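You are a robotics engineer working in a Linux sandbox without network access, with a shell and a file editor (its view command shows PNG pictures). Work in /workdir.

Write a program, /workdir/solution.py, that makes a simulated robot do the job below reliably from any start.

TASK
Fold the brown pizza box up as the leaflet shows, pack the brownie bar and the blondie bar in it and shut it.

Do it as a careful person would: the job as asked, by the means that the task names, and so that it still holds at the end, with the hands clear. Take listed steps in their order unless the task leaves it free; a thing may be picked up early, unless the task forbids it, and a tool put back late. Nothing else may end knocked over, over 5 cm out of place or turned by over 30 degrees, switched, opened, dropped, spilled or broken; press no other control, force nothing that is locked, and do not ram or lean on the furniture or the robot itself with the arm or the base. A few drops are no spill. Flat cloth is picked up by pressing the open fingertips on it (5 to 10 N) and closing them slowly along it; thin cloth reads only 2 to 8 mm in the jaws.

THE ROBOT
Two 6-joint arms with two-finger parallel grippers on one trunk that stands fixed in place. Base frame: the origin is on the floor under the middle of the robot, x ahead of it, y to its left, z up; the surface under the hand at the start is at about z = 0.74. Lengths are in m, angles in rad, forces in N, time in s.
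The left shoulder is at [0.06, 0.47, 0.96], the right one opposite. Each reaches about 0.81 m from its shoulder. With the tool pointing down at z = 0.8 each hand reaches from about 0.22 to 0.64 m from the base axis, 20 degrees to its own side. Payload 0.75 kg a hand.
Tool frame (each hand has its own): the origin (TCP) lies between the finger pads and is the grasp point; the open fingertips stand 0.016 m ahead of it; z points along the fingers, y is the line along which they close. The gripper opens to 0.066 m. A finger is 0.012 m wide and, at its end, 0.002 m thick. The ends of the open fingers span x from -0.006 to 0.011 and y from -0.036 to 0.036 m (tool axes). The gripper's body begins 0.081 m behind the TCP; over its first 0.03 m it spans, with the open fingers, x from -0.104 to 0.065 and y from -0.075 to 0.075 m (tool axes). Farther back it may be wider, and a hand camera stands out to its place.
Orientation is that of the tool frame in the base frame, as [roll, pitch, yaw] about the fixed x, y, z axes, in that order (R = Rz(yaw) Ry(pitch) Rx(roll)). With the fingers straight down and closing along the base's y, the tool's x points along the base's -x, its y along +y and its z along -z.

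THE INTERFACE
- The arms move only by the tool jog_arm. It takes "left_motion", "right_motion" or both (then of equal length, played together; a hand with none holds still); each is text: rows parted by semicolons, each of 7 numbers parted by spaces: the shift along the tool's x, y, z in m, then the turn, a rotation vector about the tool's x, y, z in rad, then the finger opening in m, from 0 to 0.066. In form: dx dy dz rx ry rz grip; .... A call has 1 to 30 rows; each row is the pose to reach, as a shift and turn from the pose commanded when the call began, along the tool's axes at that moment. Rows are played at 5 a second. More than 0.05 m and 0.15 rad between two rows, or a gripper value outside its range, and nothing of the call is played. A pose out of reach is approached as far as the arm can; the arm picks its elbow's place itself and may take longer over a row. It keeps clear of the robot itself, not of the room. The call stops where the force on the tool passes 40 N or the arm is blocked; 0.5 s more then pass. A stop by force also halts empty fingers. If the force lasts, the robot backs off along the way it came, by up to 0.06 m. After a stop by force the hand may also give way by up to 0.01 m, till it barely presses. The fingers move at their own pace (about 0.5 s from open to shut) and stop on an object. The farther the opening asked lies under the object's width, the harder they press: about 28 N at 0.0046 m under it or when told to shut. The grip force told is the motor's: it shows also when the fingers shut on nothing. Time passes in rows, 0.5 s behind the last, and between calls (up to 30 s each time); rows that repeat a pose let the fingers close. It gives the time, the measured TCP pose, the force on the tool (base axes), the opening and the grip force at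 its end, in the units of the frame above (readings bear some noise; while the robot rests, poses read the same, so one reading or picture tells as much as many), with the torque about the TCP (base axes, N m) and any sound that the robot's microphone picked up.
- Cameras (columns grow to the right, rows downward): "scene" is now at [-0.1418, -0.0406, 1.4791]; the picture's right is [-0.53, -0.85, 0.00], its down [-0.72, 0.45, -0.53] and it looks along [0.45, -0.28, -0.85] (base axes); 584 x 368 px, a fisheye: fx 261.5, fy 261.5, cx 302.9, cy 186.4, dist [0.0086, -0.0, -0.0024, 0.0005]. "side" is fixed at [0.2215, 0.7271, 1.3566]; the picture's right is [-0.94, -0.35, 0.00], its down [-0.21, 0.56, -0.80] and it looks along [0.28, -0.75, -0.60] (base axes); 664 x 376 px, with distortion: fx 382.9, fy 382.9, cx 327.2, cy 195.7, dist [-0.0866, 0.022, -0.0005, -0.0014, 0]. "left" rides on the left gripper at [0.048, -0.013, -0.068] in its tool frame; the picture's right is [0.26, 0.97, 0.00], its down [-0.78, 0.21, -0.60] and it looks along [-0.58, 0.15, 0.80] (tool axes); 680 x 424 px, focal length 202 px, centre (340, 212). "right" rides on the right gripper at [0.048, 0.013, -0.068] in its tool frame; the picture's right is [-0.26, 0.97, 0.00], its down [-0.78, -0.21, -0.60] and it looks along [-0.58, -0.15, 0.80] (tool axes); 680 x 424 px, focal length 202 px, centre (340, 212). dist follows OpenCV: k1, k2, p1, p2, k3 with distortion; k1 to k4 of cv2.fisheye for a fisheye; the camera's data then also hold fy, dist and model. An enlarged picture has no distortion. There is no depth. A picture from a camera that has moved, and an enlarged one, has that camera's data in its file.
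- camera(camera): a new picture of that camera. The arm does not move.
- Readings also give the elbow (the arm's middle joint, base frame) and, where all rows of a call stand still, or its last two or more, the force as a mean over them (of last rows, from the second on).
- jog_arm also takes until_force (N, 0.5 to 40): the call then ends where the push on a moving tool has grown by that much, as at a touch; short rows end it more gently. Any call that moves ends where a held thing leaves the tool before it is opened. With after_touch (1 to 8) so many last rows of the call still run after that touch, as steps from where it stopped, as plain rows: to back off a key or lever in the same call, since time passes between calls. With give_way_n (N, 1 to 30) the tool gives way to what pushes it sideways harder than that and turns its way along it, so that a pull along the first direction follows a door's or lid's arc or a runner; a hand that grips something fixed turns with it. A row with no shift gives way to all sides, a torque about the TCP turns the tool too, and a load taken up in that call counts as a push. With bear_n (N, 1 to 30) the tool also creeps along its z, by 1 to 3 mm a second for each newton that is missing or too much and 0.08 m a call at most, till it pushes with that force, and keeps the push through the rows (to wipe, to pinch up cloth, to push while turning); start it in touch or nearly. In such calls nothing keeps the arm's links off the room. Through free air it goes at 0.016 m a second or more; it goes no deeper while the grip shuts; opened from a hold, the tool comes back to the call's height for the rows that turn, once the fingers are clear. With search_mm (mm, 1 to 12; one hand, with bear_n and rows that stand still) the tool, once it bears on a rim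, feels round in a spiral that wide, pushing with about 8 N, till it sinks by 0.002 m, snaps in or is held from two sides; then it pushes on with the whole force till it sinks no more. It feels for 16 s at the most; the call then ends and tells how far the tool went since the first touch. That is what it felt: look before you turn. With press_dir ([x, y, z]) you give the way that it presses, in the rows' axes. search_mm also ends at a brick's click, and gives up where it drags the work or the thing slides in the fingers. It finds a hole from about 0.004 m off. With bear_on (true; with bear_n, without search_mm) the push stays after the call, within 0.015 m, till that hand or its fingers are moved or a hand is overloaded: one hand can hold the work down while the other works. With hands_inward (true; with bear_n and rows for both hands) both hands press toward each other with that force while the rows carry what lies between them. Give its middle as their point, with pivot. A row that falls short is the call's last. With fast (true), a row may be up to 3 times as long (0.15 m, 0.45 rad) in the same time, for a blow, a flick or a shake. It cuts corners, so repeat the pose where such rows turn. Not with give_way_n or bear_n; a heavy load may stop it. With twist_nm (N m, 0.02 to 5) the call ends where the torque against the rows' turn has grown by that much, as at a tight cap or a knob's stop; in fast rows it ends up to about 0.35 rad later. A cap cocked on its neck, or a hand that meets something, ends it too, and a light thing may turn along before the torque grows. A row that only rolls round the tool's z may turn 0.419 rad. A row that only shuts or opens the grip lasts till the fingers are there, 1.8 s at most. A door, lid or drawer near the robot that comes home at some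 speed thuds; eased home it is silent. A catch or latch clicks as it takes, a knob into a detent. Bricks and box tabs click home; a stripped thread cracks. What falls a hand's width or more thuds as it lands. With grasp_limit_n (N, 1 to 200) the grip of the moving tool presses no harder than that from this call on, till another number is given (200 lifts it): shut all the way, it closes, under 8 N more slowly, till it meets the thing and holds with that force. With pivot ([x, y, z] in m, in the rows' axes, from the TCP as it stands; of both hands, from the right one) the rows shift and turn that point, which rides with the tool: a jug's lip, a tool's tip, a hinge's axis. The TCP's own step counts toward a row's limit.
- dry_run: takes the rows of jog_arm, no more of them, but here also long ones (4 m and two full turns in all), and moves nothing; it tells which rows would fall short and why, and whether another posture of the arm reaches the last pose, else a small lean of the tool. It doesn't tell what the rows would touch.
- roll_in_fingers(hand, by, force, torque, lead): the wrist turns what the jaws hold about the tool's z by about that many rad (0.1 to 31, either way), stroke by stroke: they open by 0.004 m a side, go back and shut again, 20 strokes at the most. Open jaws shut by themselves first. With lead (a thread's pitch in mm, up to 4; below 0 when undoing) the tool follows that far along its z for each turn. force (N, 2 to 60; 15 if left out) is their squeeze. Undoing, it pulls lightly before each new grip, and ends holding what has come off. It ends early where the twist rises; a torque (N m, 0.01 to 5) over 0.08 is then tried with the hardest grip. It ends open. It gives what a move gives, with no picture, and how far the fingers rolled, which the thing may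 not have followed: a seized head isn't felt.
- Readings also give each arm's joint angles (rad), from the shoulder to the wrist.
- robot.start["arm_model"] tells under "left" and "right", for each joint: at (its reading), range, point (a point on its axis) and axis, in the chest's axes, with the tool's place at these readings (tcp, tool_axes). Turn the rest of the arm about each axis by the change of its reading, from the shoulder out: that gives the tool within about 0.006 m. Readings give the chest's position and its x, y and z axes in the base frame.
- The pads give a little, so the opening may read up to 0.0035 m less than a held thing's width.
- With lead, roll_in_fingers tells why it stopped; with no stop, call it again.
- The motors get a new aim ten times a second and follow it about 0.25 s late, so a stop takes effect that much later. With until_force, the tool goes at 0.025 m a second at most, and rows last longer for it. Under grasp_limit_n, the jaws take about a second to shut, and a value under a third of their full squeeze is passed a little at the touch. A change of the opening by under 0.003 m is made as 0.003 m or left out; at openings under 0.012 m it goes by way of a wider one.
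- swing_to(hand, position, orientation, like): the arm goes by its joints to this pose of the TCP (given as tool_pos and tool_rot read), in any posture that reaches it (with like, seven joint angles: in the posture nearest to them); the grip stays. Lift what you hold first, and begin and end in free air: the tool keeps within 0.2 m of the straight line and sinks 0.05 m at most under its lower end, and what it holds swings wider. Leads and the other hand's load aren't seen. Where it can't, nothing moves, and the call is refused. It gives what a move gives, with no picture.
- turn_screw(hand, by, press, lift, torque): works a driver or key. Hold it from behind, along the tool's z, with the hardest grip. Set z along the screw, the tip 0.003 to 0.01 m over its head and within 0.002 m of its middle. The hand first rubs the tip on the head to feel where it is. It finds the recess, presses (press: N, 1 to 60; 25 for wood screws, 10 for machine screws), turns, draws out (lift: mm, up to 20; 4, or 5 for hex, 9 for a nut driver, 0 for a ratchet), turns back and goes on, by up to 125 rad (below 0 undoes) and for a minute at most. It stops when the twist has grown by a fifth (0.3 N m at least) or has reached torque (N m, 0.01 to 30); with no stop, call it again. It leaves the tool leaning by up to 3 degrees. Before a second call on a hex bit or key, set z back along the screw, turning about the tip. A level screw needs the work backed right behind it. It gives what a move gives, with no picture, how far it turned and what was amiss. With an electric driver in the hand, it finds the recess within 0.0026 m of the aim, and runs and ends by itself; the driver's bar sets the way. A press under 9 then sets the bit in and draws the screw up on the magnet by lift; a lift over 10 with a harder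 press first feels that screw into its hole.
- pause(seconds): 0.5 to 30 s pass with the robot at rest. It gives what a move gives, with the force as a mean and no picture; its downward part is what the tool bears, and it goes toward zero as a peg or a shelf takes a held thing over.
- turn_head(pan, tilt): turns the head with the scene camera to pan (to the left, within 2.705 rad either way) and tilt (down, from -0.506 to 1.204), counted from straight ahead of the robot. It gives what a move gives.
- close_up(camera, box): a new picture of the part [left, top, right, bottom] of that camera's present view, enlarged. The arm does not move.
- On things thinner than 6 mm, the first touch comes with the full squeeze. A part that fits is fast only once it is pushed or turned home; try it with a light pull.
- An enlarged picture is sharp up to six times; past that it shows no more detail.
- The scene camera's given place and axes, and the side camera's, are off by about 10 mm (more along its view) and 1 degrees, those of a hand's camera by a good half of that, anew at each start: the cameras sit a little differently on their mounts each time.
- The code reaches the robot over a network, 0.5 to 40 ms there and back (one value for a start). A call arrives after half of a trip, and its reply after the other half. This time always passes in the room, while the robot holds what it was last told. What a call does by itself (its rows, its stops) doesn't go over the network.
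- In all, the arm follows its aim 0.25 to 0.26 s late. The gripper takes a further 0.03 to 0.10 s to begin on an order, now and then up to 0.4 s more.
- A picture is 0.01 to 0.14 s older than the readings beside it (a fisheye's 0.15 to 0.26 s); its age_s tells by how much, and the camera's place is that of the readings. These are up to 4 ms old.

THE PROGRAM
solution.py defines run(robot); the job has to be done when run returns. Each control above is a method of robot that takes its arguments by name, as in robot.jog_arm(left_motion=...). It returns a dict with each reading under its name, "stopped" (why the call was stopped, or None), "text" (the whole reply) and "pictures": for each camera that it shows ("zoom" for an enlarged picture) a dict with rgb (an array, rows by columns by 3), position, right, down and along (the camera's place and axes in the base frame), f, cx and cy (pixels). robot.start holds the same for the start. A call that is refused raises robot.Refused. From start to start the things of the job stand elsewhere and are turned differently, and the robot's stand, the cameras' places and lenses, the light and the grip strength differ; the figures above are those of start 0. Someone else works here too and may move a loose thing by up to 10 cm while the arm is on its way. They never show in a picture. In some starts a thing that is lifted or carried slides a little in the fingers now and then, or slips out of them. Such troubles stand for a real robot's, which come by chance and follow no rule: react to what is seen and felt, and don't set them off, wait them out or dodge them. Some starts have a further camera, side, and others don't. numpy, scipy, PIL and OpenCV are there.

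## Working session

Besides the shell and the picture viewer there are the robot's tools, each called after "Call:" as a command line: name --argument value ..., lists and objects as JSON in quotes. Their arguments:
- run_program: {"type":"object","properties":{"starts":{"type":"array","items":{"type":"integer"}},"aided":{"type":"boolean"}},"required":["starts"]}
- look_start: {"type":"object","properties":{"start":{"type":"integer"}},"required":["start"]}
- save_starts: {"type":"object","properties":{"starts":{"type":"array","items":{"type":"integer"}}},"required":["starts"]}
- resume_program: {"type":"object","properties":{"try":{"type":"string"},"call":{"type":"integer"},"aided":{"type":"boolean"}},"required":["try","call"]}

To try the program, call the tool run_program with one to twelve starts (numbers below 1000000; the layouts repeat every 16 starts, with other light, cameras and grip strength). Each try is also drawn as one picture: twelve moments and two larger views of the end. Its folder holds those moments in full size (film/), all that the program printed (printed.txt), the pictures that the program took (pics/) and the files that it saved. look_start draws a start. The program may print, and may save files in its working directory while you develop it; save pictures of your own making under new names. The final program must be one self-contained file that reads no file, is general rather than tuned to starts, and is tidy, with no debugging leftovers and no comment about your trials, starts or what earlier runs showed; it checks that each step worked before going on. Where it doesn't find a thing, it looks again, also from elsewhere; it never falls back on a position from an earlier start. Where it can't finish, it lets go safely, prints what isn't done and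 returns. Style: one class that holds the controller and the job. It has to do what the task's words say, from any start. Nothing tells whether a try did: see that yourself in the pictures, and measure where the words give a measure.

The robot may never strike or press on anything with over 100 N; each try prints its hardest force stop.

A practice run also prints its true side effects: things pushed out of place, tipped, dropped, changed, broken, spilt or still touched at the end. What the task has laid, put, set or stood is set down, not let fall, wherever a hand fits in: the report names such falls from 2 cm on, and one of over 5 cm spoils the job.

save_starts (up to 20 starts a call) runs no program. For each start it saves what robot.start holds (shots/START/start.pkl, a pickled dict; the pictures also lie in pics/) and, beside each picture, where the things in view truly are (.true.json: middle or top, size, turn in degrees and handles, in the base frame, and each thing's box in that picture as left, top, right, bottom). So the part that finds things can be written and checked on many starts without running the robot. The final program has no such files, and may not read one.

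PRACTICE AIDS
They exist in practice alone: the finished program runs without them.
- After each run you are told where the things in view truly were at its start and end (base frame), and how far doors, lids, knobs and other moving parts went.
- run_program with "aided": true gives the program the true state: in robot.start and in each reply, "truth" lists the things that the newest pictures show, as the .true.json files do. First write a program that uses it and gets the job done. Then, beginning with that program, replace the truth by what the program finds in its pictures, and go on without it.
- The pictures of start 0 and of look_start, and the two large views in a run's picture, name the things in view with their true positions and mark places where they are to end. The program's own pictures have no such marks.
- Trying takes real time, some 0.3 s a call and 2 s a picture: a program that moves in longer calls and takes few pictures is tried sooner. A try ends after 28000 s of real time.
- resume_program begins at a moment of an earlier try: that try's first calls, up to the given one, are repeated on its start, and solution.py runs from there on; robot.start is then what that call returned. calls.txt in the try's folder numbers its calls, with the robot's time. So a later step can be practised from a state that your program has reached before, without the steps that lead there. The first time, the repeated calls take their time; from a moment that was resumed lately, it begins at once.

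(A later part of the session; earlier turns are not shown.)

Call:
run_program --starts '[0,6,9,13]' --aided true

```text
start 0: the program ran to its end; ended at 835 s after 387 calls; force stops 0; side effects: none; picture: runs/049_start0/film.png
truly, at the start (base frame, m): brown pizza box middle [0.379, -0.023, 0.741], turned 23.0 degrees; brownie bar middle [0.297, -0.291, 0.75], turned 17.0 degrees; brown pizza box inside top [0.379, -0.022, 0.742], turned 23.0 degrees; blondie bar middle [0.534, -0.29, 0.75], turned 3.0 degrees; brown pizza box back wall middle [0.331, 0.088, 0.741], turned to -0.0 degrees (shut 90.0, open 0.0); brown pizza box left side middle [0.272, -0.069, 0.741], turned to 0.0 degrees (shut 90.0, open 0.0); brown pizza box left back ear middle [0.225, 0.041, 0.741], turned to 0.0 degrees (shut 90.0, open 0.0); brown pizza box right side middle [0.487, 0.023, 0.741], turned to 0.0 degrees (shut 90.0, open 0.0); brown pizza box right back ear middle [0.439, 0.133, 0.741], turned to 0.0 degrees (shut 90.0, open 0.0); brown pizza box front wall middle [0.427, -0.134, 0.741], turned to -0.0 degrees (shut 90.0, open 0.0); brown pizza box lid middle [0.285, 0.195, 0.741], turned to 0.0 degrees (shut 90.0, open 0.0); brown pizza box wall top middle [0.438, -0.16, 0.741], turned to -0.0 degrees (shut 90.0, open 0.0); brown pizza box left front ear middle [0.32, -0.181, 0.741], turned to -0.0 degrees (shut 90.0, open 0.0); brown pizza box right front ear middle [0.534, -0.088, 0.741], turned to -0.0 degrees (shut 90.0, open 0.0); brown pizza box left lid wing middle [0.184, 0.156, 0.741], turned to 0.0 degrees (shut 90.0, open 0.0); brown pizza box inner wall middle [0.449, -0.186, 0.741], turned to -0.0 degrees (shut 90.0, open 0.0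)
truly, at the end (base frame, m): brown pizza box middle [0.409, -0.043, 0.741], turned 10.0 degrees; brownie bar middle [0.407, 0.013, 0.752], turned -169.0 degrees; brown pizza box inside top [0.409, -0.042, 0.742], turned 10.0 degrees; blondie bar middle [0.414, -0.071, 0.752], turned 11.0 degrees; brown pizza box left front ear middle [0.365, -0.145, 0.767], turned to 89.6 degrees (shut 90.0, open 0.0); brown pizza box wall top middle [0.426, -0.134, 0.793], turned to 85.3 degrees (shut 90.0, open 0.0); brown pizza box front wall middle [0.427, -0.136, 0.767], turned to 89.5 degrees (shut 90.0, open 0.0); brown pizza box inner wall middle [0.426, -0.131, 0.768], turned to 93.9 degrees (shut 90.0, open 0.0); brown pizza box lid flap middle [0.425, -0.129, 0.768], turned to 89.2 degrees (shut 90.0, open 0.0); brown pizza box right front ear middle [0.487, -0.123, 0.767], turned to 89.6 degrees (shut 90.0, open 0.0); brown pizza box left lid wing middle [0.324, -0.059, 0.77], turned to 90.7 degrees (shut 90.0, open 0.0); brown pizza box left side middle [0.32, -0.06, 0.767], turned to 89.4 degrees (shut 90.0, open 0.0); brown pizza box lid middle [0.409, -0.04, 0.791], turned to 91.1 degrees (shut 90.0, open 0.0); brown pizza box back wall middle [0.392, 0.05, 0.767], turned to 90.0 degrees (shut 90.0, open 0.0); brown pizza box left back ear middle [0.33, 0.036, 0.767], turned to 89.6 degrees (shut 90.0, open 0.0); brown pizza box right back ear middle [0.455, 0.059, 0.767], turned to 89.6 degrees (shut 90.0, open 0.0)
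truly, parts that move: brown pizza box back wall turns from 90 (shut) to 0 (open) degrees: -0 at the start, -1.5 to 90.5 on the way, 90 at the end; brown pizza box left side turns from 90 (shut) to 0 (open) degrees: 0 at the start, 0 to 140.9 on the way, 89.4 at the end; brown pizza box left back ear turns from 90 (shut) to 0 (open) degrees: 0 at the start, -7.4 to 148.1 on the way, 89.6 at the end; brown pizza box right side turns from 90 (shut) to 0 (open) degrees: 0 at the start, 0 to 142 on the way, 89.2 at the end; brown pizza box right back ear turns from 90 (shut) to 0 (open) degrees: 0 at the start, -8.8 to 150.7 on the way, 89.6 at the end; brown pizza box front wall turns from 90 (shut) to 0 (open) degrees: -0 at the start, -0.1 to 93.4 on the way, 89.5 at the end; brown pizza box lid turns from 90 (shut) to 0 (open) degrees: 0 at the start, -4.9 to 91.1 on the way, 91.1 at the end; brown pizza box wall top turns from 90 (shut) to 0 (open) degrees: -0 at the start, -0 to 92.1 on the way, 85.3 at the end
6 NW:106/91
CHECKPOINT stage6 call 250 t 612.0
brownie 0.89 [ 298. -276.   18.] back=26 lid=-0 flap=63 BOX [ -4.2 -10.2   0.1]
   true-seen [ -1. -15.  -1.]
brownie 0.91 [ 295.  -292.5   16.5] 
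brownie 0.89 [ 296.5 -292.5   16.5] 
gripped 0.0439 3.1 err [ 0.7 -0.  13.1] 
down err [ 4.1  1.5 13.9] 
  fit#274 move_bar 64/102  dbox [-0.7 -7.5  0. ] true-fit [-3.5 -2.8  0.1] front:85/90 top:88/85 inner:90/94 back:31/26 lid:-4/-0 flap:70/63 FBE:84/87 NS:95/89 NFE:86/90 NBE:83/86 NW:106/91
brownie 0.94 [409.2  14.1   9. ]  BOX [-3.4 -1.   0.1]
   true-seen [  -3.2    2.9 -178. ]
packed [ 7.2 51.6  0. ] -1 
blondie 0.94 [ 530. -288.    2.] 
blondie 0.92 [ 534.5 -292.5    3. ] 
blondie 0.88 [ 534.5 -292.5    3. ] 
gripped 0.0496 3.8 err [ 0.4 -0.4  8.4] 
down err [-0.8 -0.2 10.9] 
  fit#298 move_bar 121/122  dbox [ 1.  -2.8 -0.2] true-fit [-4.4  1.8  0.3] front:89/90 top:87/85 inner:88/94 back:31/26 lid:-4/-0 flap:70/63 FBE:84/87 NS:94/89 NFE:85/90 NW:106/91
blondie 0.96 [416.8 -69.   10.5]  BOX [-4.5  2.5  0.3]
packed [ -0.6 -27.8   0. ] 0 
CHECKPOINT stage7 call 300 t 689.8
wings err [1.4 2.8 0.9] back=90 lid=47 FBE=90 NBE=90
landed err [3.  0.3 2. ] lid=69 flap=67
backed [ 0.9 99.  36.2] flap=73 BOX [-3.5  0.5  0.3]
tucked err [ 2.9 -0.3  2.1] lid=81 flap=112
pressed err [-0.6 -1.6 -1.4] lid=90 flap=90 BOX [-3.5 -1.5  0.3]
  fit#317 hover 140/269  dbox [-2.8 -0.6  0.4] true-fit [-0.7 -0.9 -0.1] inner:88/94 back:-1/90 lid:-5/91 FBE:83/90 NS:92/89 NFE:86/90 NBE:83/90 NW:107/91
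  fit#319 look 122/238  dbox [-1.7  2.5 -7. ] true-fit [-3.3  2.5 -1.1] front:91/90 top:90/85 inner:91/94 back:-18/90 lid:0/91 FS:90/89 FBE:82/90 NS:92/89 NFE:86/90 NBE:83/90 NW:107/91
  fit#322 look 140/288 UNSURE dbox [ 2.1  7.7 -7.8] true-fit [0.9 1.3 0.6] front:89/90 top:90/85 inner:91/94 back:23/90 lid:3/91 FS:87/89 FBE:83/90 NS:96/89 NFE:86/90 NBE:88/90 NW:103/91
SETBACK the box is not where it was  BOX [ 3.   9.  -7.1]
box 0.09 [418.  -80.   47.5] 
box 0.09 [410.  -84.   47.5] 
box 0.10 [426.  -80.   47.5] 
SETBACK the box is nowhere to be seen 
box 0.09 [418.  -80.   47.5] 
box 0.10 [406.  -84.   47.5] 
box 0.10 [426.  -80.   47.5] 
SETBACK the box is nowhere to be seen 
box 0.10 [418.  -80.   47.5] 
box 0.10 [406.  -84.   47.5] 
box 0.10 [422.  -80.   47.5] 
SETBACK the box is nowhere to be seen 
box 0.09 [418.  -80.   47.5] 
box 0.10 [410.  -84.   47.5] 
box 0.10 [422.  -80.   47.5] 
SETBACK the box is nowhere to be seen 
Not done (the box is nowhere to be seen): shutting the lid

start 6: the program ran to its end; ended at 1042 s after 422 calls; force stops 2, the hardest at 42 N; side effects: none; picture: runs/049_start6/film.png
truly, at the start (base frame, m): brown pizza box middle [0.323, 0.017, 0.741], turned -20.0 degrees; brownie bar middle [0.306, -0.319, 0.75], turned 12.0 degrees; brown pizza box inside top [0.324, 0.019, 0.742], turned -20.0 degrees; blondie bar middle [0.463, -0.345, 0.75], turned 21.0 degrees; brown pizza box right side middle [0.433, -0.023, 0.741], turned to 0.0 degrees (shut 90.0, open 0.0); brown pizza box front wall middle [0.281, -0.096, 0.741], turned to -0.0 degrees (shut 90.0, open 0.0); brown pizza box back wall middle [0.365, 0.131, 0.741], turned to -0.0 degrees (shut 90.0, open 0.0); brown pizza box right front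 ear middle [0.39, -0.137, 0.741], turned to -0.0 degrees (shut 90.0, open 0.0); brown pizza box wall top middle [0.271, -0.122, 0.741], turned to -0.0 degrees (shut 90.0, open 0.0); brown pizza box left side middle [0.213, 0.058, 0.741], turned to 0.0 degrees (shut 90.0, open 0.0); brown pizza box right back ear middle [0.474, 0.089, 0.741], turned to 0.0 degrees (shut 90.0, open 0.0); brown pizza box inner wall middle [0.262, -0.149, 0.741], turned to -0.0 degrees (shut 90.0, open 0.0); brown pizza box left front ear middle [0.172, -0.056, 0.741], turned to -0.0 degrees (shut 90.0, open 0.0); brown pizza box left back ear middle [0.255, 0.171, 0.741], turned to 0.0 degrees (shut 90.0, open 0.0); brown pizza box lid middle [0.406, 0.24, 0.741], turned to 0.0 degrees (shut 90.0, open 0.0); brown pizza box right lid wing middle [0.509, 0.206, 0.741], turned to 0.0 degrees (shut 90.0, open 0.0)
truly, at the end (base frame, m): brown pizza box middle [0.405, -0.065, 0.741], turned 12.0 degrees; brownie bar middle [0.393, -0.013, 0.752], turned -167.0 degrees; brown pizza box inside top [0.404, -0.064, 0.742], turned 12.0 degrees; blondie bar middle [0.413, -0.089, 0.752], turned 13.0 degrees; brown pizza box left front ear middle [0.364, -0.168, 0.767], turned to 89.6 degrees (shut 90.0, open 0.0); brown pizza box wall top middle [0.424, -0.155, 0.793], turned to 85.1 degrees (shut 90.0, open 0.0); brown pizza box front wall middle [0.425, -0.157, 0.767], turned to 89.5 degrees (shut 90.0, open 0.0); brown pizza box inner wall middle [0.424, -0.152, 0.768], turned to 94.1 degrees (shut 90.0, open 0.0); brown pizza box lid flap middle [0.423, -0.15, 0.766], turned to 88.7 degrees (shut 90.0, open 0.0); brown pizza box left lid wing middle [0.32, -0.083, 0.769], turned to 91.7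 degrees (shut 90.0, open 0.0); brown pizza box left side middle [0.316, -0.084, 0.767], turned to 89.8 degrees (shut 90.0, open 0.0); brown pizza box right front ear middle [0.485, -0.142, 0.767], turned to 89.6 degrees (shut 90.0, open 0.0); brown pizza box lid middle [0.404, -0.061, 0.79], turned to 91.6 degrees (shut 90.0, open 0.0); brown pizza box back wall middle [0.385, 0.028, 0.767], turned to 90.0 degrees (shut 90.0, open 0.0); brown pizza box right back ear middle [0.447, 0.039, 0.767], turned to 89.6 degrees (shut 90.0, open 0.0); brown pizza box left back ear middle [0.323, 0.012, 0.767], turned to 89.6 degrees (shut 90.0, open 0.0)
truly, parts that move: brown pizza box right side turns from 90 (shut) to 0 (open) degrees: 0 at the start, 0 to 143.7 on the way, 89.3 at the end; brown pizza box front wall turns from 90 (shut) to 0 (open) degrees: -0 at the start, -0.2 to 95.2 on the way, 89.5 at the end; brown pizza box back wall turns from 90 (shut) to 0 (open) degrees: -0 at the start, -1 to 90.5 on the way, 90 at the end; brown pizza box right front ear turns from 90 (shut) to 0 (open) degrees: -0 at the start, -12 to 134.3 on the way, 89.6 at the end; brown pizza box wall top turns from 90 (shut) to 0 (open) degrees: -0 at the start, -0 to 91 on the way, 85.1 at the end; brown pizza box left side turns from 90 (shut) to 0 (open) degrees: 0 at the start, 0 to 142.2 on the way, 89.8 at the end; brown pizza box right back ear turns from 90 (shut) to 0 (open) degrees: 0 at the start, -12 to 150.8 on the way, 89.6 at the end; brown pizza box inner wall turns from 90 (shut) to 0 (open) degrees: -0 at the start, -0.1 to 130.4 on the way, 94.1 at the end
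.2] true-fit [-4.2 -7.2 -0.9] front:91/90 top:91/85 inner:91/94 lid:-1/-4 flap:3/-4 FFE:88/90 FW:94/95 NS:96/90 NFE:86/90 NBE:81/86 NW:105/92
  fit#342 hover 193/261  dbox [-0.9 -2.5  0.2] true-fit [-2.9 -5.  -1.1] top:91/85 inner:91/94 back:26/27 lid:-4/-4 flap:1/-4 FW:93/95 NS:94/90 NFE:86/90 NBE:82/86 NW:100/92
peak err [6.2 6.6 2.1] lid=-1 flap=116 BOX [-2.8 -4.6 -1.1]
  fit#346 pinch_fold 136/177  dbox [-2.3  9.5  0. ] true-fit [ -0.5 -14.1  -1.2] top:91/85 inner:91/94 back:28/27 flap:72/66 FBE:87/87 FW:94/95 NS:92/90 NFE:86/90 NBE:82/86 NW:100/92
CHECKPOINT stage6 call 347 t 880.8
brownie 0.93 [ 310. -296.   14.] flap=66 BOX [ -5.7 -21.5  -1.1]
   true-seen [ -4. -23.  -2.]
brownie 0.93 [ 307.  -312.5   12. ] 
brownie 0.86 [ 308.5 -312.5   12. ] 
gripped 0.0448 2.9 err [-0.2 -0.4  7.5] 
down err [-0.5 -2.4  7.8] 
  fit#369 move_bar 71/126  dbox [ 0.5 -8.3  0.5] true-fit [ -6.2 -13.2  -1.7] front:88/90 top:91/85 inner:91/94 flap:72/66 NS:93/90 NFE:86/90 NBE:85/86 NW:100/92
brownie 0.93 [399.2   1.3  13.5]  BOX [ -6.2 -11.6  -1.7]
   true-seen [  -7.2   -7.3 -181.5]
packed [ 1.5 48.8  0. ] -0 
blondie 0.97 [ 470. -332.   22.] 
   true-seen [ -7. -13.  -1.]
blondie 0.94 [ 468.5 -336.5   21. ] 
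   true-seen [-5.5 -8.5  0. ]
blondie 0.94 [ 470.  -336.5   21. ] 
   true-seen [-7.  -8.5  0. ]
gripped 0.0491 5.6 err [-2.3 -1.2  5.3] 
down err [ 0.1 -0.3  8.5] 
  fit#393 move_bar 112/126  dbox [ 0.9 -2.7 -0.9] true-fit [-7.1 -8.9 -0.7] top:89/85 inner:89/94 back:27/26 flap:72/66 NS:93/90 NFE:86/90 NW:100/92
blondie 0.90 [419.4 -75.5  13.5]  BOX [-7.3 -8.1 -0.7]
   true-seen [-8.4 -6.5 -0.5]
packed [  3.1 -27.    0. ] 1 
CHECKPOINT stage7 call 395 t 956.2
wings err [-1.1  2.3 -2.5] back=90 lid=50 FBE=90 NBE=90
landed err [2.2 2.1 4.6] lid=71
backed [ 0.6 98.  36.3] flap=77 BOX [ -6.3 -12.1  -0.7]
tucked err [3.6 1.9 0.4] lid=82 flap=121
pressed err [-1.3 -2.2 -1. ] lid=91 flap=89 BOX [ -5.3 -15.1  -0.7]
  fit#412 hover 161/288  dbox [-4.9 -3.8  0.5] true-fit [ -0.5 -11.3  -1.2] top:89/85 inner:89/94 back:48/90 lid:9/92 FS:91/89 FBE:86/90 NS:93/90 NFE:87/90 NBE:84/90 NW:100/92
  fit#414 look 84/97  dbox [ 2.9 -4.7 -1.1] true-fit [-2.1 -6.6 -0.2] front:92/90 top:91/85 inner:91/94 back:83/90 lid:63/92 flap:92/89 FS:92/89 FBE:84/90 NS:93/90 NBE:84/90 NW:100/92
  fit#417 look 119/223  dbox [3.2 0.6 0.2] true-fit [-5.1 -6.8 -0.4] top:91/85 inner:90/94 back:51/90 lid:33/92 flap:92/89 FS:89/89 FBE:83/90 NS:94/90 NBE:87/90 NW:100/92
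CHECKPOINT stage8 call 417 t 1029.8

start 9: the program ran to its end; ended at 652 s after 292 calls; force stops 0; side effects: none; picture: runs/049_start9/film.png
truly, at the start (base frame, m): brown pizza box middle [0.344, 0.151, 0.741], turned 25.0 degrees; brownie bar middle [0.497, -0.1, 0.75], turned 44.0 degrees; brown pizza box inside top [0.343, 0.152, 0.742], turned 25.0 degrees; blondie bar middle [0.635, 0.196, 0.75], turned 5.0 degrees; brown pizza box right back ear middle [0.398, 0.309, 0.741], turned to 0.0 degrees (shut 90.0, open 0.0); brown pizza box back wall middle [0.292, 0.26, 0.741], turned to -0.0 degrees (shut 90.0, open 0.0); brown pizza box left front ear middle [0.29, -0.009, 0.741], turned to -0.0 degrees (shut 90.0, open 0.0); brown pizza box inner wall middle [0.419, -0.009, 0.741], turned to -0.0 degrees (shut 90.0, open 0.0); brown pizza box wall top middle [0.407, 0.016, 0.741], turned to -0.0 degrees (shut 90.0, open 0.0); brown pizza box front wall middle [0.395, 0.042, 0.741], turned to -0.0 degrees (shut 90.0, open 0.0); brown pizza box right lid wing middle [0.339, 0.416, 0.741], turned to 0.0 degrees (shut 90.0, open 0.0); brown pizza box right side middle [0.45, 0.201, 0.741], turned to 0.0 degrees (shut 90.0, open 0.0); brown pizza box lid middle [0.243, 0.366, 0.741], turned to 0.0 degrees (shut 90.0, open 0.0); brown pizza box left back ear middle [0.187, 0.21, 0.741], turned to 0.0 degrees (shut 90.0, open 0.0); brown pizza box left side middle [0.238, 0.101, 0.741], turned to 0.0 degrees (shut 90.0, open 0.0); brown pizza box left lid wing middle [0.143, 0.324, 0.741], turned to 0.0 degrees (shut 90.0, open 0.0)
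truly, at the end (base frame, m): brown pizza box middle [0.396, 0.005, 0.741], turned 6.0 degrees; brownie bar middle [0.612, -0.181, 0.75], turned 28.0 degrees; brown pizza box inside top [0.396, 0.007, 0.742], turned 6.0 degrees; blondie bar middle [0.635, 0.196, 0.75], turned 5.0 degrees; brown pizza box lid flap middle [0.36, 0.354, 0.741], turned to 0.3 degrees (shut 90.0, open 0.0); brown pizza box lid middle [0.372, 0.242, 0.741], turned to 0.0 degrees (shut 90.0, open 0.0); brown pizza box left lid wing middle [0.264, 0.234, 0.741], turned to 0.4 degrees (shut 90.0, open 0.0); brown pizza box inner wall middle [0.414, -0.163, 0.76], turned to 36.0 degrees (shut 90.0, open 0.0); brown pizza box left front ear middle [0.31, -0.126, 0.765], turned to -0.4 degrees (shut 90.0, open 0.0); brown pizza box right lid wing middle [0.479, 0.257, 0.741], turned to 0.3 degrees (shut 90.0, open 0.0); leaflet middle [0.412, 0.591, 0.873], turned -46.0 degrees; brown pizza box left back ear middle [0.286, 0.114, 0.766], turned to 0.9 degrees (shut 90.0, open 0.0); brown pizza box wall top middle [0.412, -0.143, 0.741], turned to 8.3 degrees (shut 90.0, open 0.0); brown pizza box back wall middle [0.384, 0.125, 0.741], turned to -0.0 degrees (shut 90.0, open 0.0); brown pizza box right back ear middle [0.48, 0.135, 0.766], turned to -0.9 degrees (shut 90.0, open 0.0); brown pizza box front wall middle [0.409, -0.115, 0.741], turned to 0.0 degrees (shut 90.0, open 0.0)
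truly, parts that move: brown pizza box right back ear turns from 90 (shut) to 0 (open) degrees: 0 at the start, -3.1 to 0.6 on the way, -0.9 at the end; brown pizza box back wall turns from 90 (shut) to 0 (open) degrees: -0 at the start, -0.1 to 0.5 on the way, -0 at the end; brown pizza box left front ear turns from 90 (shut) to 0 (open) degrees: -0 at the start, -5.2 to -0 on the way, -0.4 at the end; brown pizza box inner wall turns from 90 (shut) to 0 (open) degrees: -0 at the start, -0 to 52.7 on the way, 36 at the end; brown pizza box wall top turns from 90 (shut) to 0 (open) degrees: -0 at the start, -0.2 to 14.6 on the way, 8.3 at the end; brown pizza box front wall turns from 90 (shut) to 0 (open) degrees: -0 at the start, -0.1 to 0.6 on the way, 0 at the end; brown pizza box right lid wing turns from 90 (shut) to 0 (open) degrees: 0 at the start, 0 to 0.4 on the way, 0.3 at the end; brown pizza box right side turns from 90 (shut) to 0 (open) degrees: 0 at the start, 0 to 139.1 on the way, 79.2 at the end
t [0.8 1.5 0. ] front:2/1 top:14/8 inner:29/36 FS:81/80 NS:79/72 NFE:94/-0
SETBACK the front wall did not come up  BOX [1.  1.2 0. ]
box 0.88 [370.   -8.    8.6]  BOX [-7.   2.2  0.6]
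  fit#213 look 417/451  dbox [26.6 17.4  0.5] true-fit [-0.6  1.6  0. ] front:0/0 top:27/8 inner:18/35 FS:80/80 NS:73/72 NFE:100/-0
  fit#216 look 363/429  dbox [-3.6  0.9 -0.6] true-fit [3.2 0.4 0.6] top:30/8 inner:21/35 FFE:78/77 NS:76/72 NFE:98/-0
  fit#221 pry 65/74  dbox [ 2.1 -1.   0.2] true-fit [0.9 2.6 0.4] top:21/8 inner:25/35 FS:82/80 NS:76/72 NFE:98/-0
front up [ -4.5 -92.7  71.7]  BOX [0.7 2.5 0.4]
  fit#226 raise_front 224/292  dbox [-0.9  0.6  0.2] true-fit [1.5 1.9 0.2] front:1/0 top:12/8 inner:30/36 NS:79/72 NFE:93/-0
SETBACK the front wall did not come up 
box 0.88 [362.  -8.   9.]  BOX [-6.4  0.5  0.2]
  fit#237 look 402/450  dbox [26.  17.1  0.4] true-fit [-0.   1.9 -0.2] front:11/-0 top:38/8 inner:28/36 FS:80/80 FFE:75/77 NS:73/72 NFE:99/-0
  fit#240 look 366/423  dbox [ 0.8  0.1 -0.1] true-fit [-0.6  1.4 -0.1] front:-0/-0 top:10/8 inner:30/36 FS:81/80 FFE:77/77 NFE:98/-0
  fit#245 pry 64/70  dbox [-2.  -2.  -0.1] true-fit [ 0.8  3.4 -0. ] inner:39/36 NFE:98/-0
front up [ -2.2 -92.5  72.8]  BOX [ 0.7  3.4 -0. ]
  fit#250 raise_front 221/289  dbox [-2.  -0.5  0.5] true-fit [ 2.7  3.9 -0.6] front:-4/0 top:8/8 inner:45/36 FS:82/80 FFE:79/77 NS:75/72 NFE:94/-0
SETBACK the front wall did not come up  BOX [ 2.7  4.  -0.6]
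box 0.88 [354.   -8.    9.8]  BOX [-3.3  3.  -0.6]
  fit#261 look 401/451  dbox [27.8 16.3 -0.1] true-fit [-0.8  1.7 -0.4] front:11/0 top:38/8 inner:28/36 FS:80/79 FFE:76/77 NS:73/72 NFE:99/-0
  fit#264 look 372/424  dbox [ 0.1  0.8 -0.1] true-fit [-0.5  0.7 -0.4] front:0/0 top:10/8 inner:30/36 NFE:98/-0
lag [4.6 1.9 0. ]  BOX [ 2.  -1.   2.3]
lag [-4.2  3.9 -0. ] 
lag [ 1.8  1.9 -0. ] 
lag [-5.3  4.1  0. ] 
  fit#277 look 396/425  dbox [ 4.8 -2.7  1.8] true-fit [-0.8  1.7 -0. ] front:2/0 inner:30/35 NFE:100/-0
  fit#282 pry 53/65  dbox [-1.4 -1.6 -0. ] true-fit [ 1.   2.9 -0. ] front:-2/-0 top:10/8 inner:36/35 FS:81/79 NFE:100/-0
front up [ -4.4 -90.4  72.9] NBE=1 BOX [ 1.1  3.2 -0. ]
  fit#287 raise_front 214/287  dbox [-0.3 -1.   0.3] true-fit [ 1.5  4.1 -0.3] front:-4/0 top:9/8 inner:43/36 FFE:79/76 NS:75/72 NFE:97/-0
SETBACK the front wall did not come up 
Not done (the front wall did not come up): locking the front wall, folding the back ears in, raising the back wall, folding the wings and the flap in, packing the bars, shutting the lid

start 13: the program ran to its end; ended at 1318 s after 563 calls; force stops 2, the hardest at 46 N; side effects: none; picture: runs/049_start13/film.png
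truly, at the start (base frame, m): brown pizza box middle [0.4, 0.031, 0.741], turned -12.0 degrees; brownie bar middle [0.351, -0.344, 0.75], turned -17.0 degrees; brown pizza box inside top [0.401, 0.032, 0.742], turned -12.0 degrees; blondie bar middle [0.551, -0.327, 0.75], turned -21.0 degrees; brown pizza box left side middle [0.286, 0.056, 0.741], turned to 0.0 degrees (shut 90.0, open 0.0); brown pizza box left front ear middle [0.261, -0.063, 0.741], turned to -0.0 degrees (shut 90.0, open 0.0); brown pizza box front wall middle [0.375, -0.087, 0.741], turned to -0.0 degrees (shut 90.0, open 0.0); brown pizza box wall top middle [0.369, -0.115, 0.741], turned to -0.0 degrees (shut 90.0, open 0.0); brown pizza box inner wall middle [0.363, -0.142, 0.741], turned to -0.0 degrees (shut 90.0, open 0.0); brown pizza box left back ear middle [0.312, 0.173, 0.741], turned to 0.0 degrees (shut 90.0, open 0.0); brown pizza box back wall middle [0.426, 0.149, 0.741], turned to -0.0 degrees (shut 90.0, open 0.0); brown pizza box right side middle [0.515, 0.006, 0.741], turned to 0.0 degrees (shut 90.0, open 0.0); brown pizza box right front ear middle [0.489, -0.112, 0.741], turned to -0.0 degrees (shut 90.0, open 0.0); brown pizza box right back ear middle [0.54, 0.123, 0.741], turned to 0.0 degrees (shut 90.0, open 0.0); brown pizza box left lid wing middle [0.346, 0.29, 0.741], turned to 0.0 degrees (shut 90.0, open 0.0); brown pizza box lid middle [0.451, 0.263, 0.741], turned to 0.0 degrees (shut 90.0, open 0.0)
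truly, at the end (base frame, m): brown pizza box middle [0.41, -0.044, 0.741], turned 12.0 degrees; brownie bar middle [0.407, 0.009, 0.752], turned 12.0 degrees; brown pizza box inside top [0.409, -0.042, 0.742], turned 12.0 degrees; blondie bar middle [0.421, -0.069, 0.752], turned 12.0 degrees; brown pizza box left front ear middle [0.368, -0.147, 0.767], turned to 89.6 degrees (shut 90.0, open 0.0); brown pizza box wall top middle [0.429, -0.134, 0.793], turned to 83.8 degrees (shut 90.0, open 0.0); brown pizza box front wall middle [0.429, -0.136, 0.767], turned to 89.5 degrees (shut 90.0, open 0.0); brown pizza box inner wall middle [0.428, -0.131, 0.768], turned to 95.3 degrees (shut 90.0, open 0.0); brown pizza box lid flap middle [0.427, -0.128, 0.768], turned to 86.7 degrees (shut 90.0, open 0.0); brown pizza box right front ear middle [0.489, -0.121, 0.767], turned to 89.6 degrees (shut 90.0, open 0.0); brown pizza box left lid wing middle [0.325, -0.059, 0.771], turned to 92.5 degrees (shut 90.0, open 0.0); brown pizza box left side middle [0.32, -0.062, 0.767], turned to 89.6 degrees (shut 90.0, open 0.0); brown pizza box lid middle [0.409, -0.038, 0.791], turned to 93.2 degrees (shut 90.0, open 0.0); brown pizza box back wall middle [0.39, 0.05, 0.767], turned to 87.7 degrees (shut 90.0, open 0.0); brown pizza box left back ear middle [0.329, 0.034, 0.767], turned to 89.5 degrees (shut 90.0, open 0.0); brown pizza box right back ear middle [0.453, 0.06, 0.767], turned to 89.5 degrees (shut 90.0, open 0.0)
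truly, parts that move: brown pizza box left side turns from 90 (shut) to 0 (open) degrees: 0 at the start, 0 to 143 on the way, 89.6 at the end; brown pizza box left front ear turns from 90 (shut) to 0 (open) degrees: -0 at the start, -10.9 to 135.6 on the way, 89.6 at the end; brown pizza box front wall turns from 90 (shut) to 0 (open) degrees: -0 at the start, -0.1 to 94 on the way, 89.5 at the end; brown pizza box wall top turns from 90 (shut) to 0 (open) degrees: -0 at the start, -14 to 90 on the way, 83.8 at the end; brown pizza box inner wall turns from 90 (shut) to 0 (open) degrees: -0 at the start, -0 to 126.9 on the way, 95.3 at the end; brown pizza box left back ear turns from 90 (shut) to 0 (open) degrees: 0 at the start, -10.8 to 149.6 on the way, 89.5 at the end; brown pizza box back wall turns from 90 (shut) to 0 (open) degrees: -0 at the start, -0.4 to 90.5 on the way, 87.7 at the end; brown pizza box right side turns from 90 (shut) to 0 (open) degrees: 0 at the start, 0 to 142.6 on the way, 89.6 at the end
nie 0.81 [ 342. -332.  -18.] back=20 lid=-2 flap=64 BOX [  2.5 -12.6  -0.7]
   true-seen [  9. -12.   1.]
brownie 0.85 [ 342.  -344.   -16.5] 
   true-seen [ 9.   0.  -0.5]
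brownie 0.82 [ 343.5 -344.   -16.5] 
gripped 0.0451 2.5 err [-0.4 -0.6  6.8] 
down err [ 0.5 -1.2  9.7] 
  fit#451 move_bar 77/127  dbox [-0.9 -7.2  0.4] true-fit [ 3.4 -5.4 -1.1] front:84/90 top:89/84 inner:91/95 back:23/20 flap:71/64 FFE:87/90
brownie 0.92 [402.1  13.2  12. ]  BOX [ 3.8 -3.8 -1.1]
packed [ 7.6 47.8  0. ] -1 
blondie 0.88 [ 546. -324.  -22.] 
blondie 0.89 [ 546.  -325.5  -21. ] 
blondie 0.87 [ 546.  -325.5  -21. ] 
gripped 0.0493 4.4 err [-2.7  0.2  6.1] 
down err [-0.1 -0.3  9.2] 
  fit#475 move_bar 126/132  dbox [ 0.6 -3.4 -0.3] true-fit [ 3.2 -0.4 -0.9] front:89/90 top:87/84 inner:88/95 back:22/20 flap:71/64 FFE:87/90 NS:90/90 NFE:88/90
blondie 0.96 [416.2 -64.4  12. ]  BOX [ 3.3  0.4 -0.9]
packed [  5.  -26.7   0. ] -0 
CHECKPOINT stage7 call 477 t 1159.2
wings err [-1.3  2.9 -2.2] back=90 lid=48 FBE=90 NBE=90
landed err [2.7 0.4 0.9] lid=70
backed [-1.  98.2 35.4] flap=68
tucked err [ 3.6 -1.1  0.2] back=89 lid=84 flap=110 BOX [ 4.3 -1.6 -0.3]
pressed err [ 3.9 -0.4  3.8] lid=92 flap=88 BOX [ 4.3 -3.6 -0.9]
  fit#495 hover 124/248 UNSURE dbox [ 0.2 -3.8  1.3] true-fit [11.8 -0.2 -2.1] top:87/84 inner:88/95 back:50/88 lid:40/93 FBE:85/90 FW:90/92 NS:95/90 NBE:85/90
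SETBACK the box is not where it was  BOX [12.  -4.  -0.9]
box 0.93 [410.  -44.   10.4] 
  fit#506 look 108/164  dbox [-4.4 -2.3  1.4] true-fit [ 4.4  2.3 -0.3] top:87/84 inner:88/95 back:97/88 FS:91/90 FBE:86/90 NBE:86/90
  fit#509 look 114/203  dbox [1.6 2.8 0.5] true-fit [ 2.7 -0.4 -0.8] front:91/90 top:88/84 inner:90/95 back:-14/88 lid:1/93 FBE:84/90 NBE:86/90
STOPPED 512 swing_lid/shut stopped in row 29 (left hand): the force on the tool passed its limit at 46 N (the reading
SETBACK stopped in row 29 (left hand): the force on the tool passed its limit at 46 N (the readings are from after the stop); the commanded pose is now the measured one  BOX [ 2.8 -0.2 -0.8]
box 0.12 [410.  -68.   42.3] 
box 0.11 [414.  -72.   42.3] 
box 0.11 [410.  -72.   42.3] 
SETBACK the box is nowhere to be seen 
box 0.12 [410.  -68.   42.3] 
box 0.11 [410.  -72.   42.3] 
box 0.11 [410.  -72.   42.3] 
SETBACK the box is nowhere to be seen 
box 0.12 [410.  -68.   42.3] 
box 0.12 [414.  -72.   42.3] 
box 0.11 [410.  -72.   42.3] 
SETBACK the box is nowhere to be seen 
Not done (the box is nowhere to be seen): shutting the lid
```

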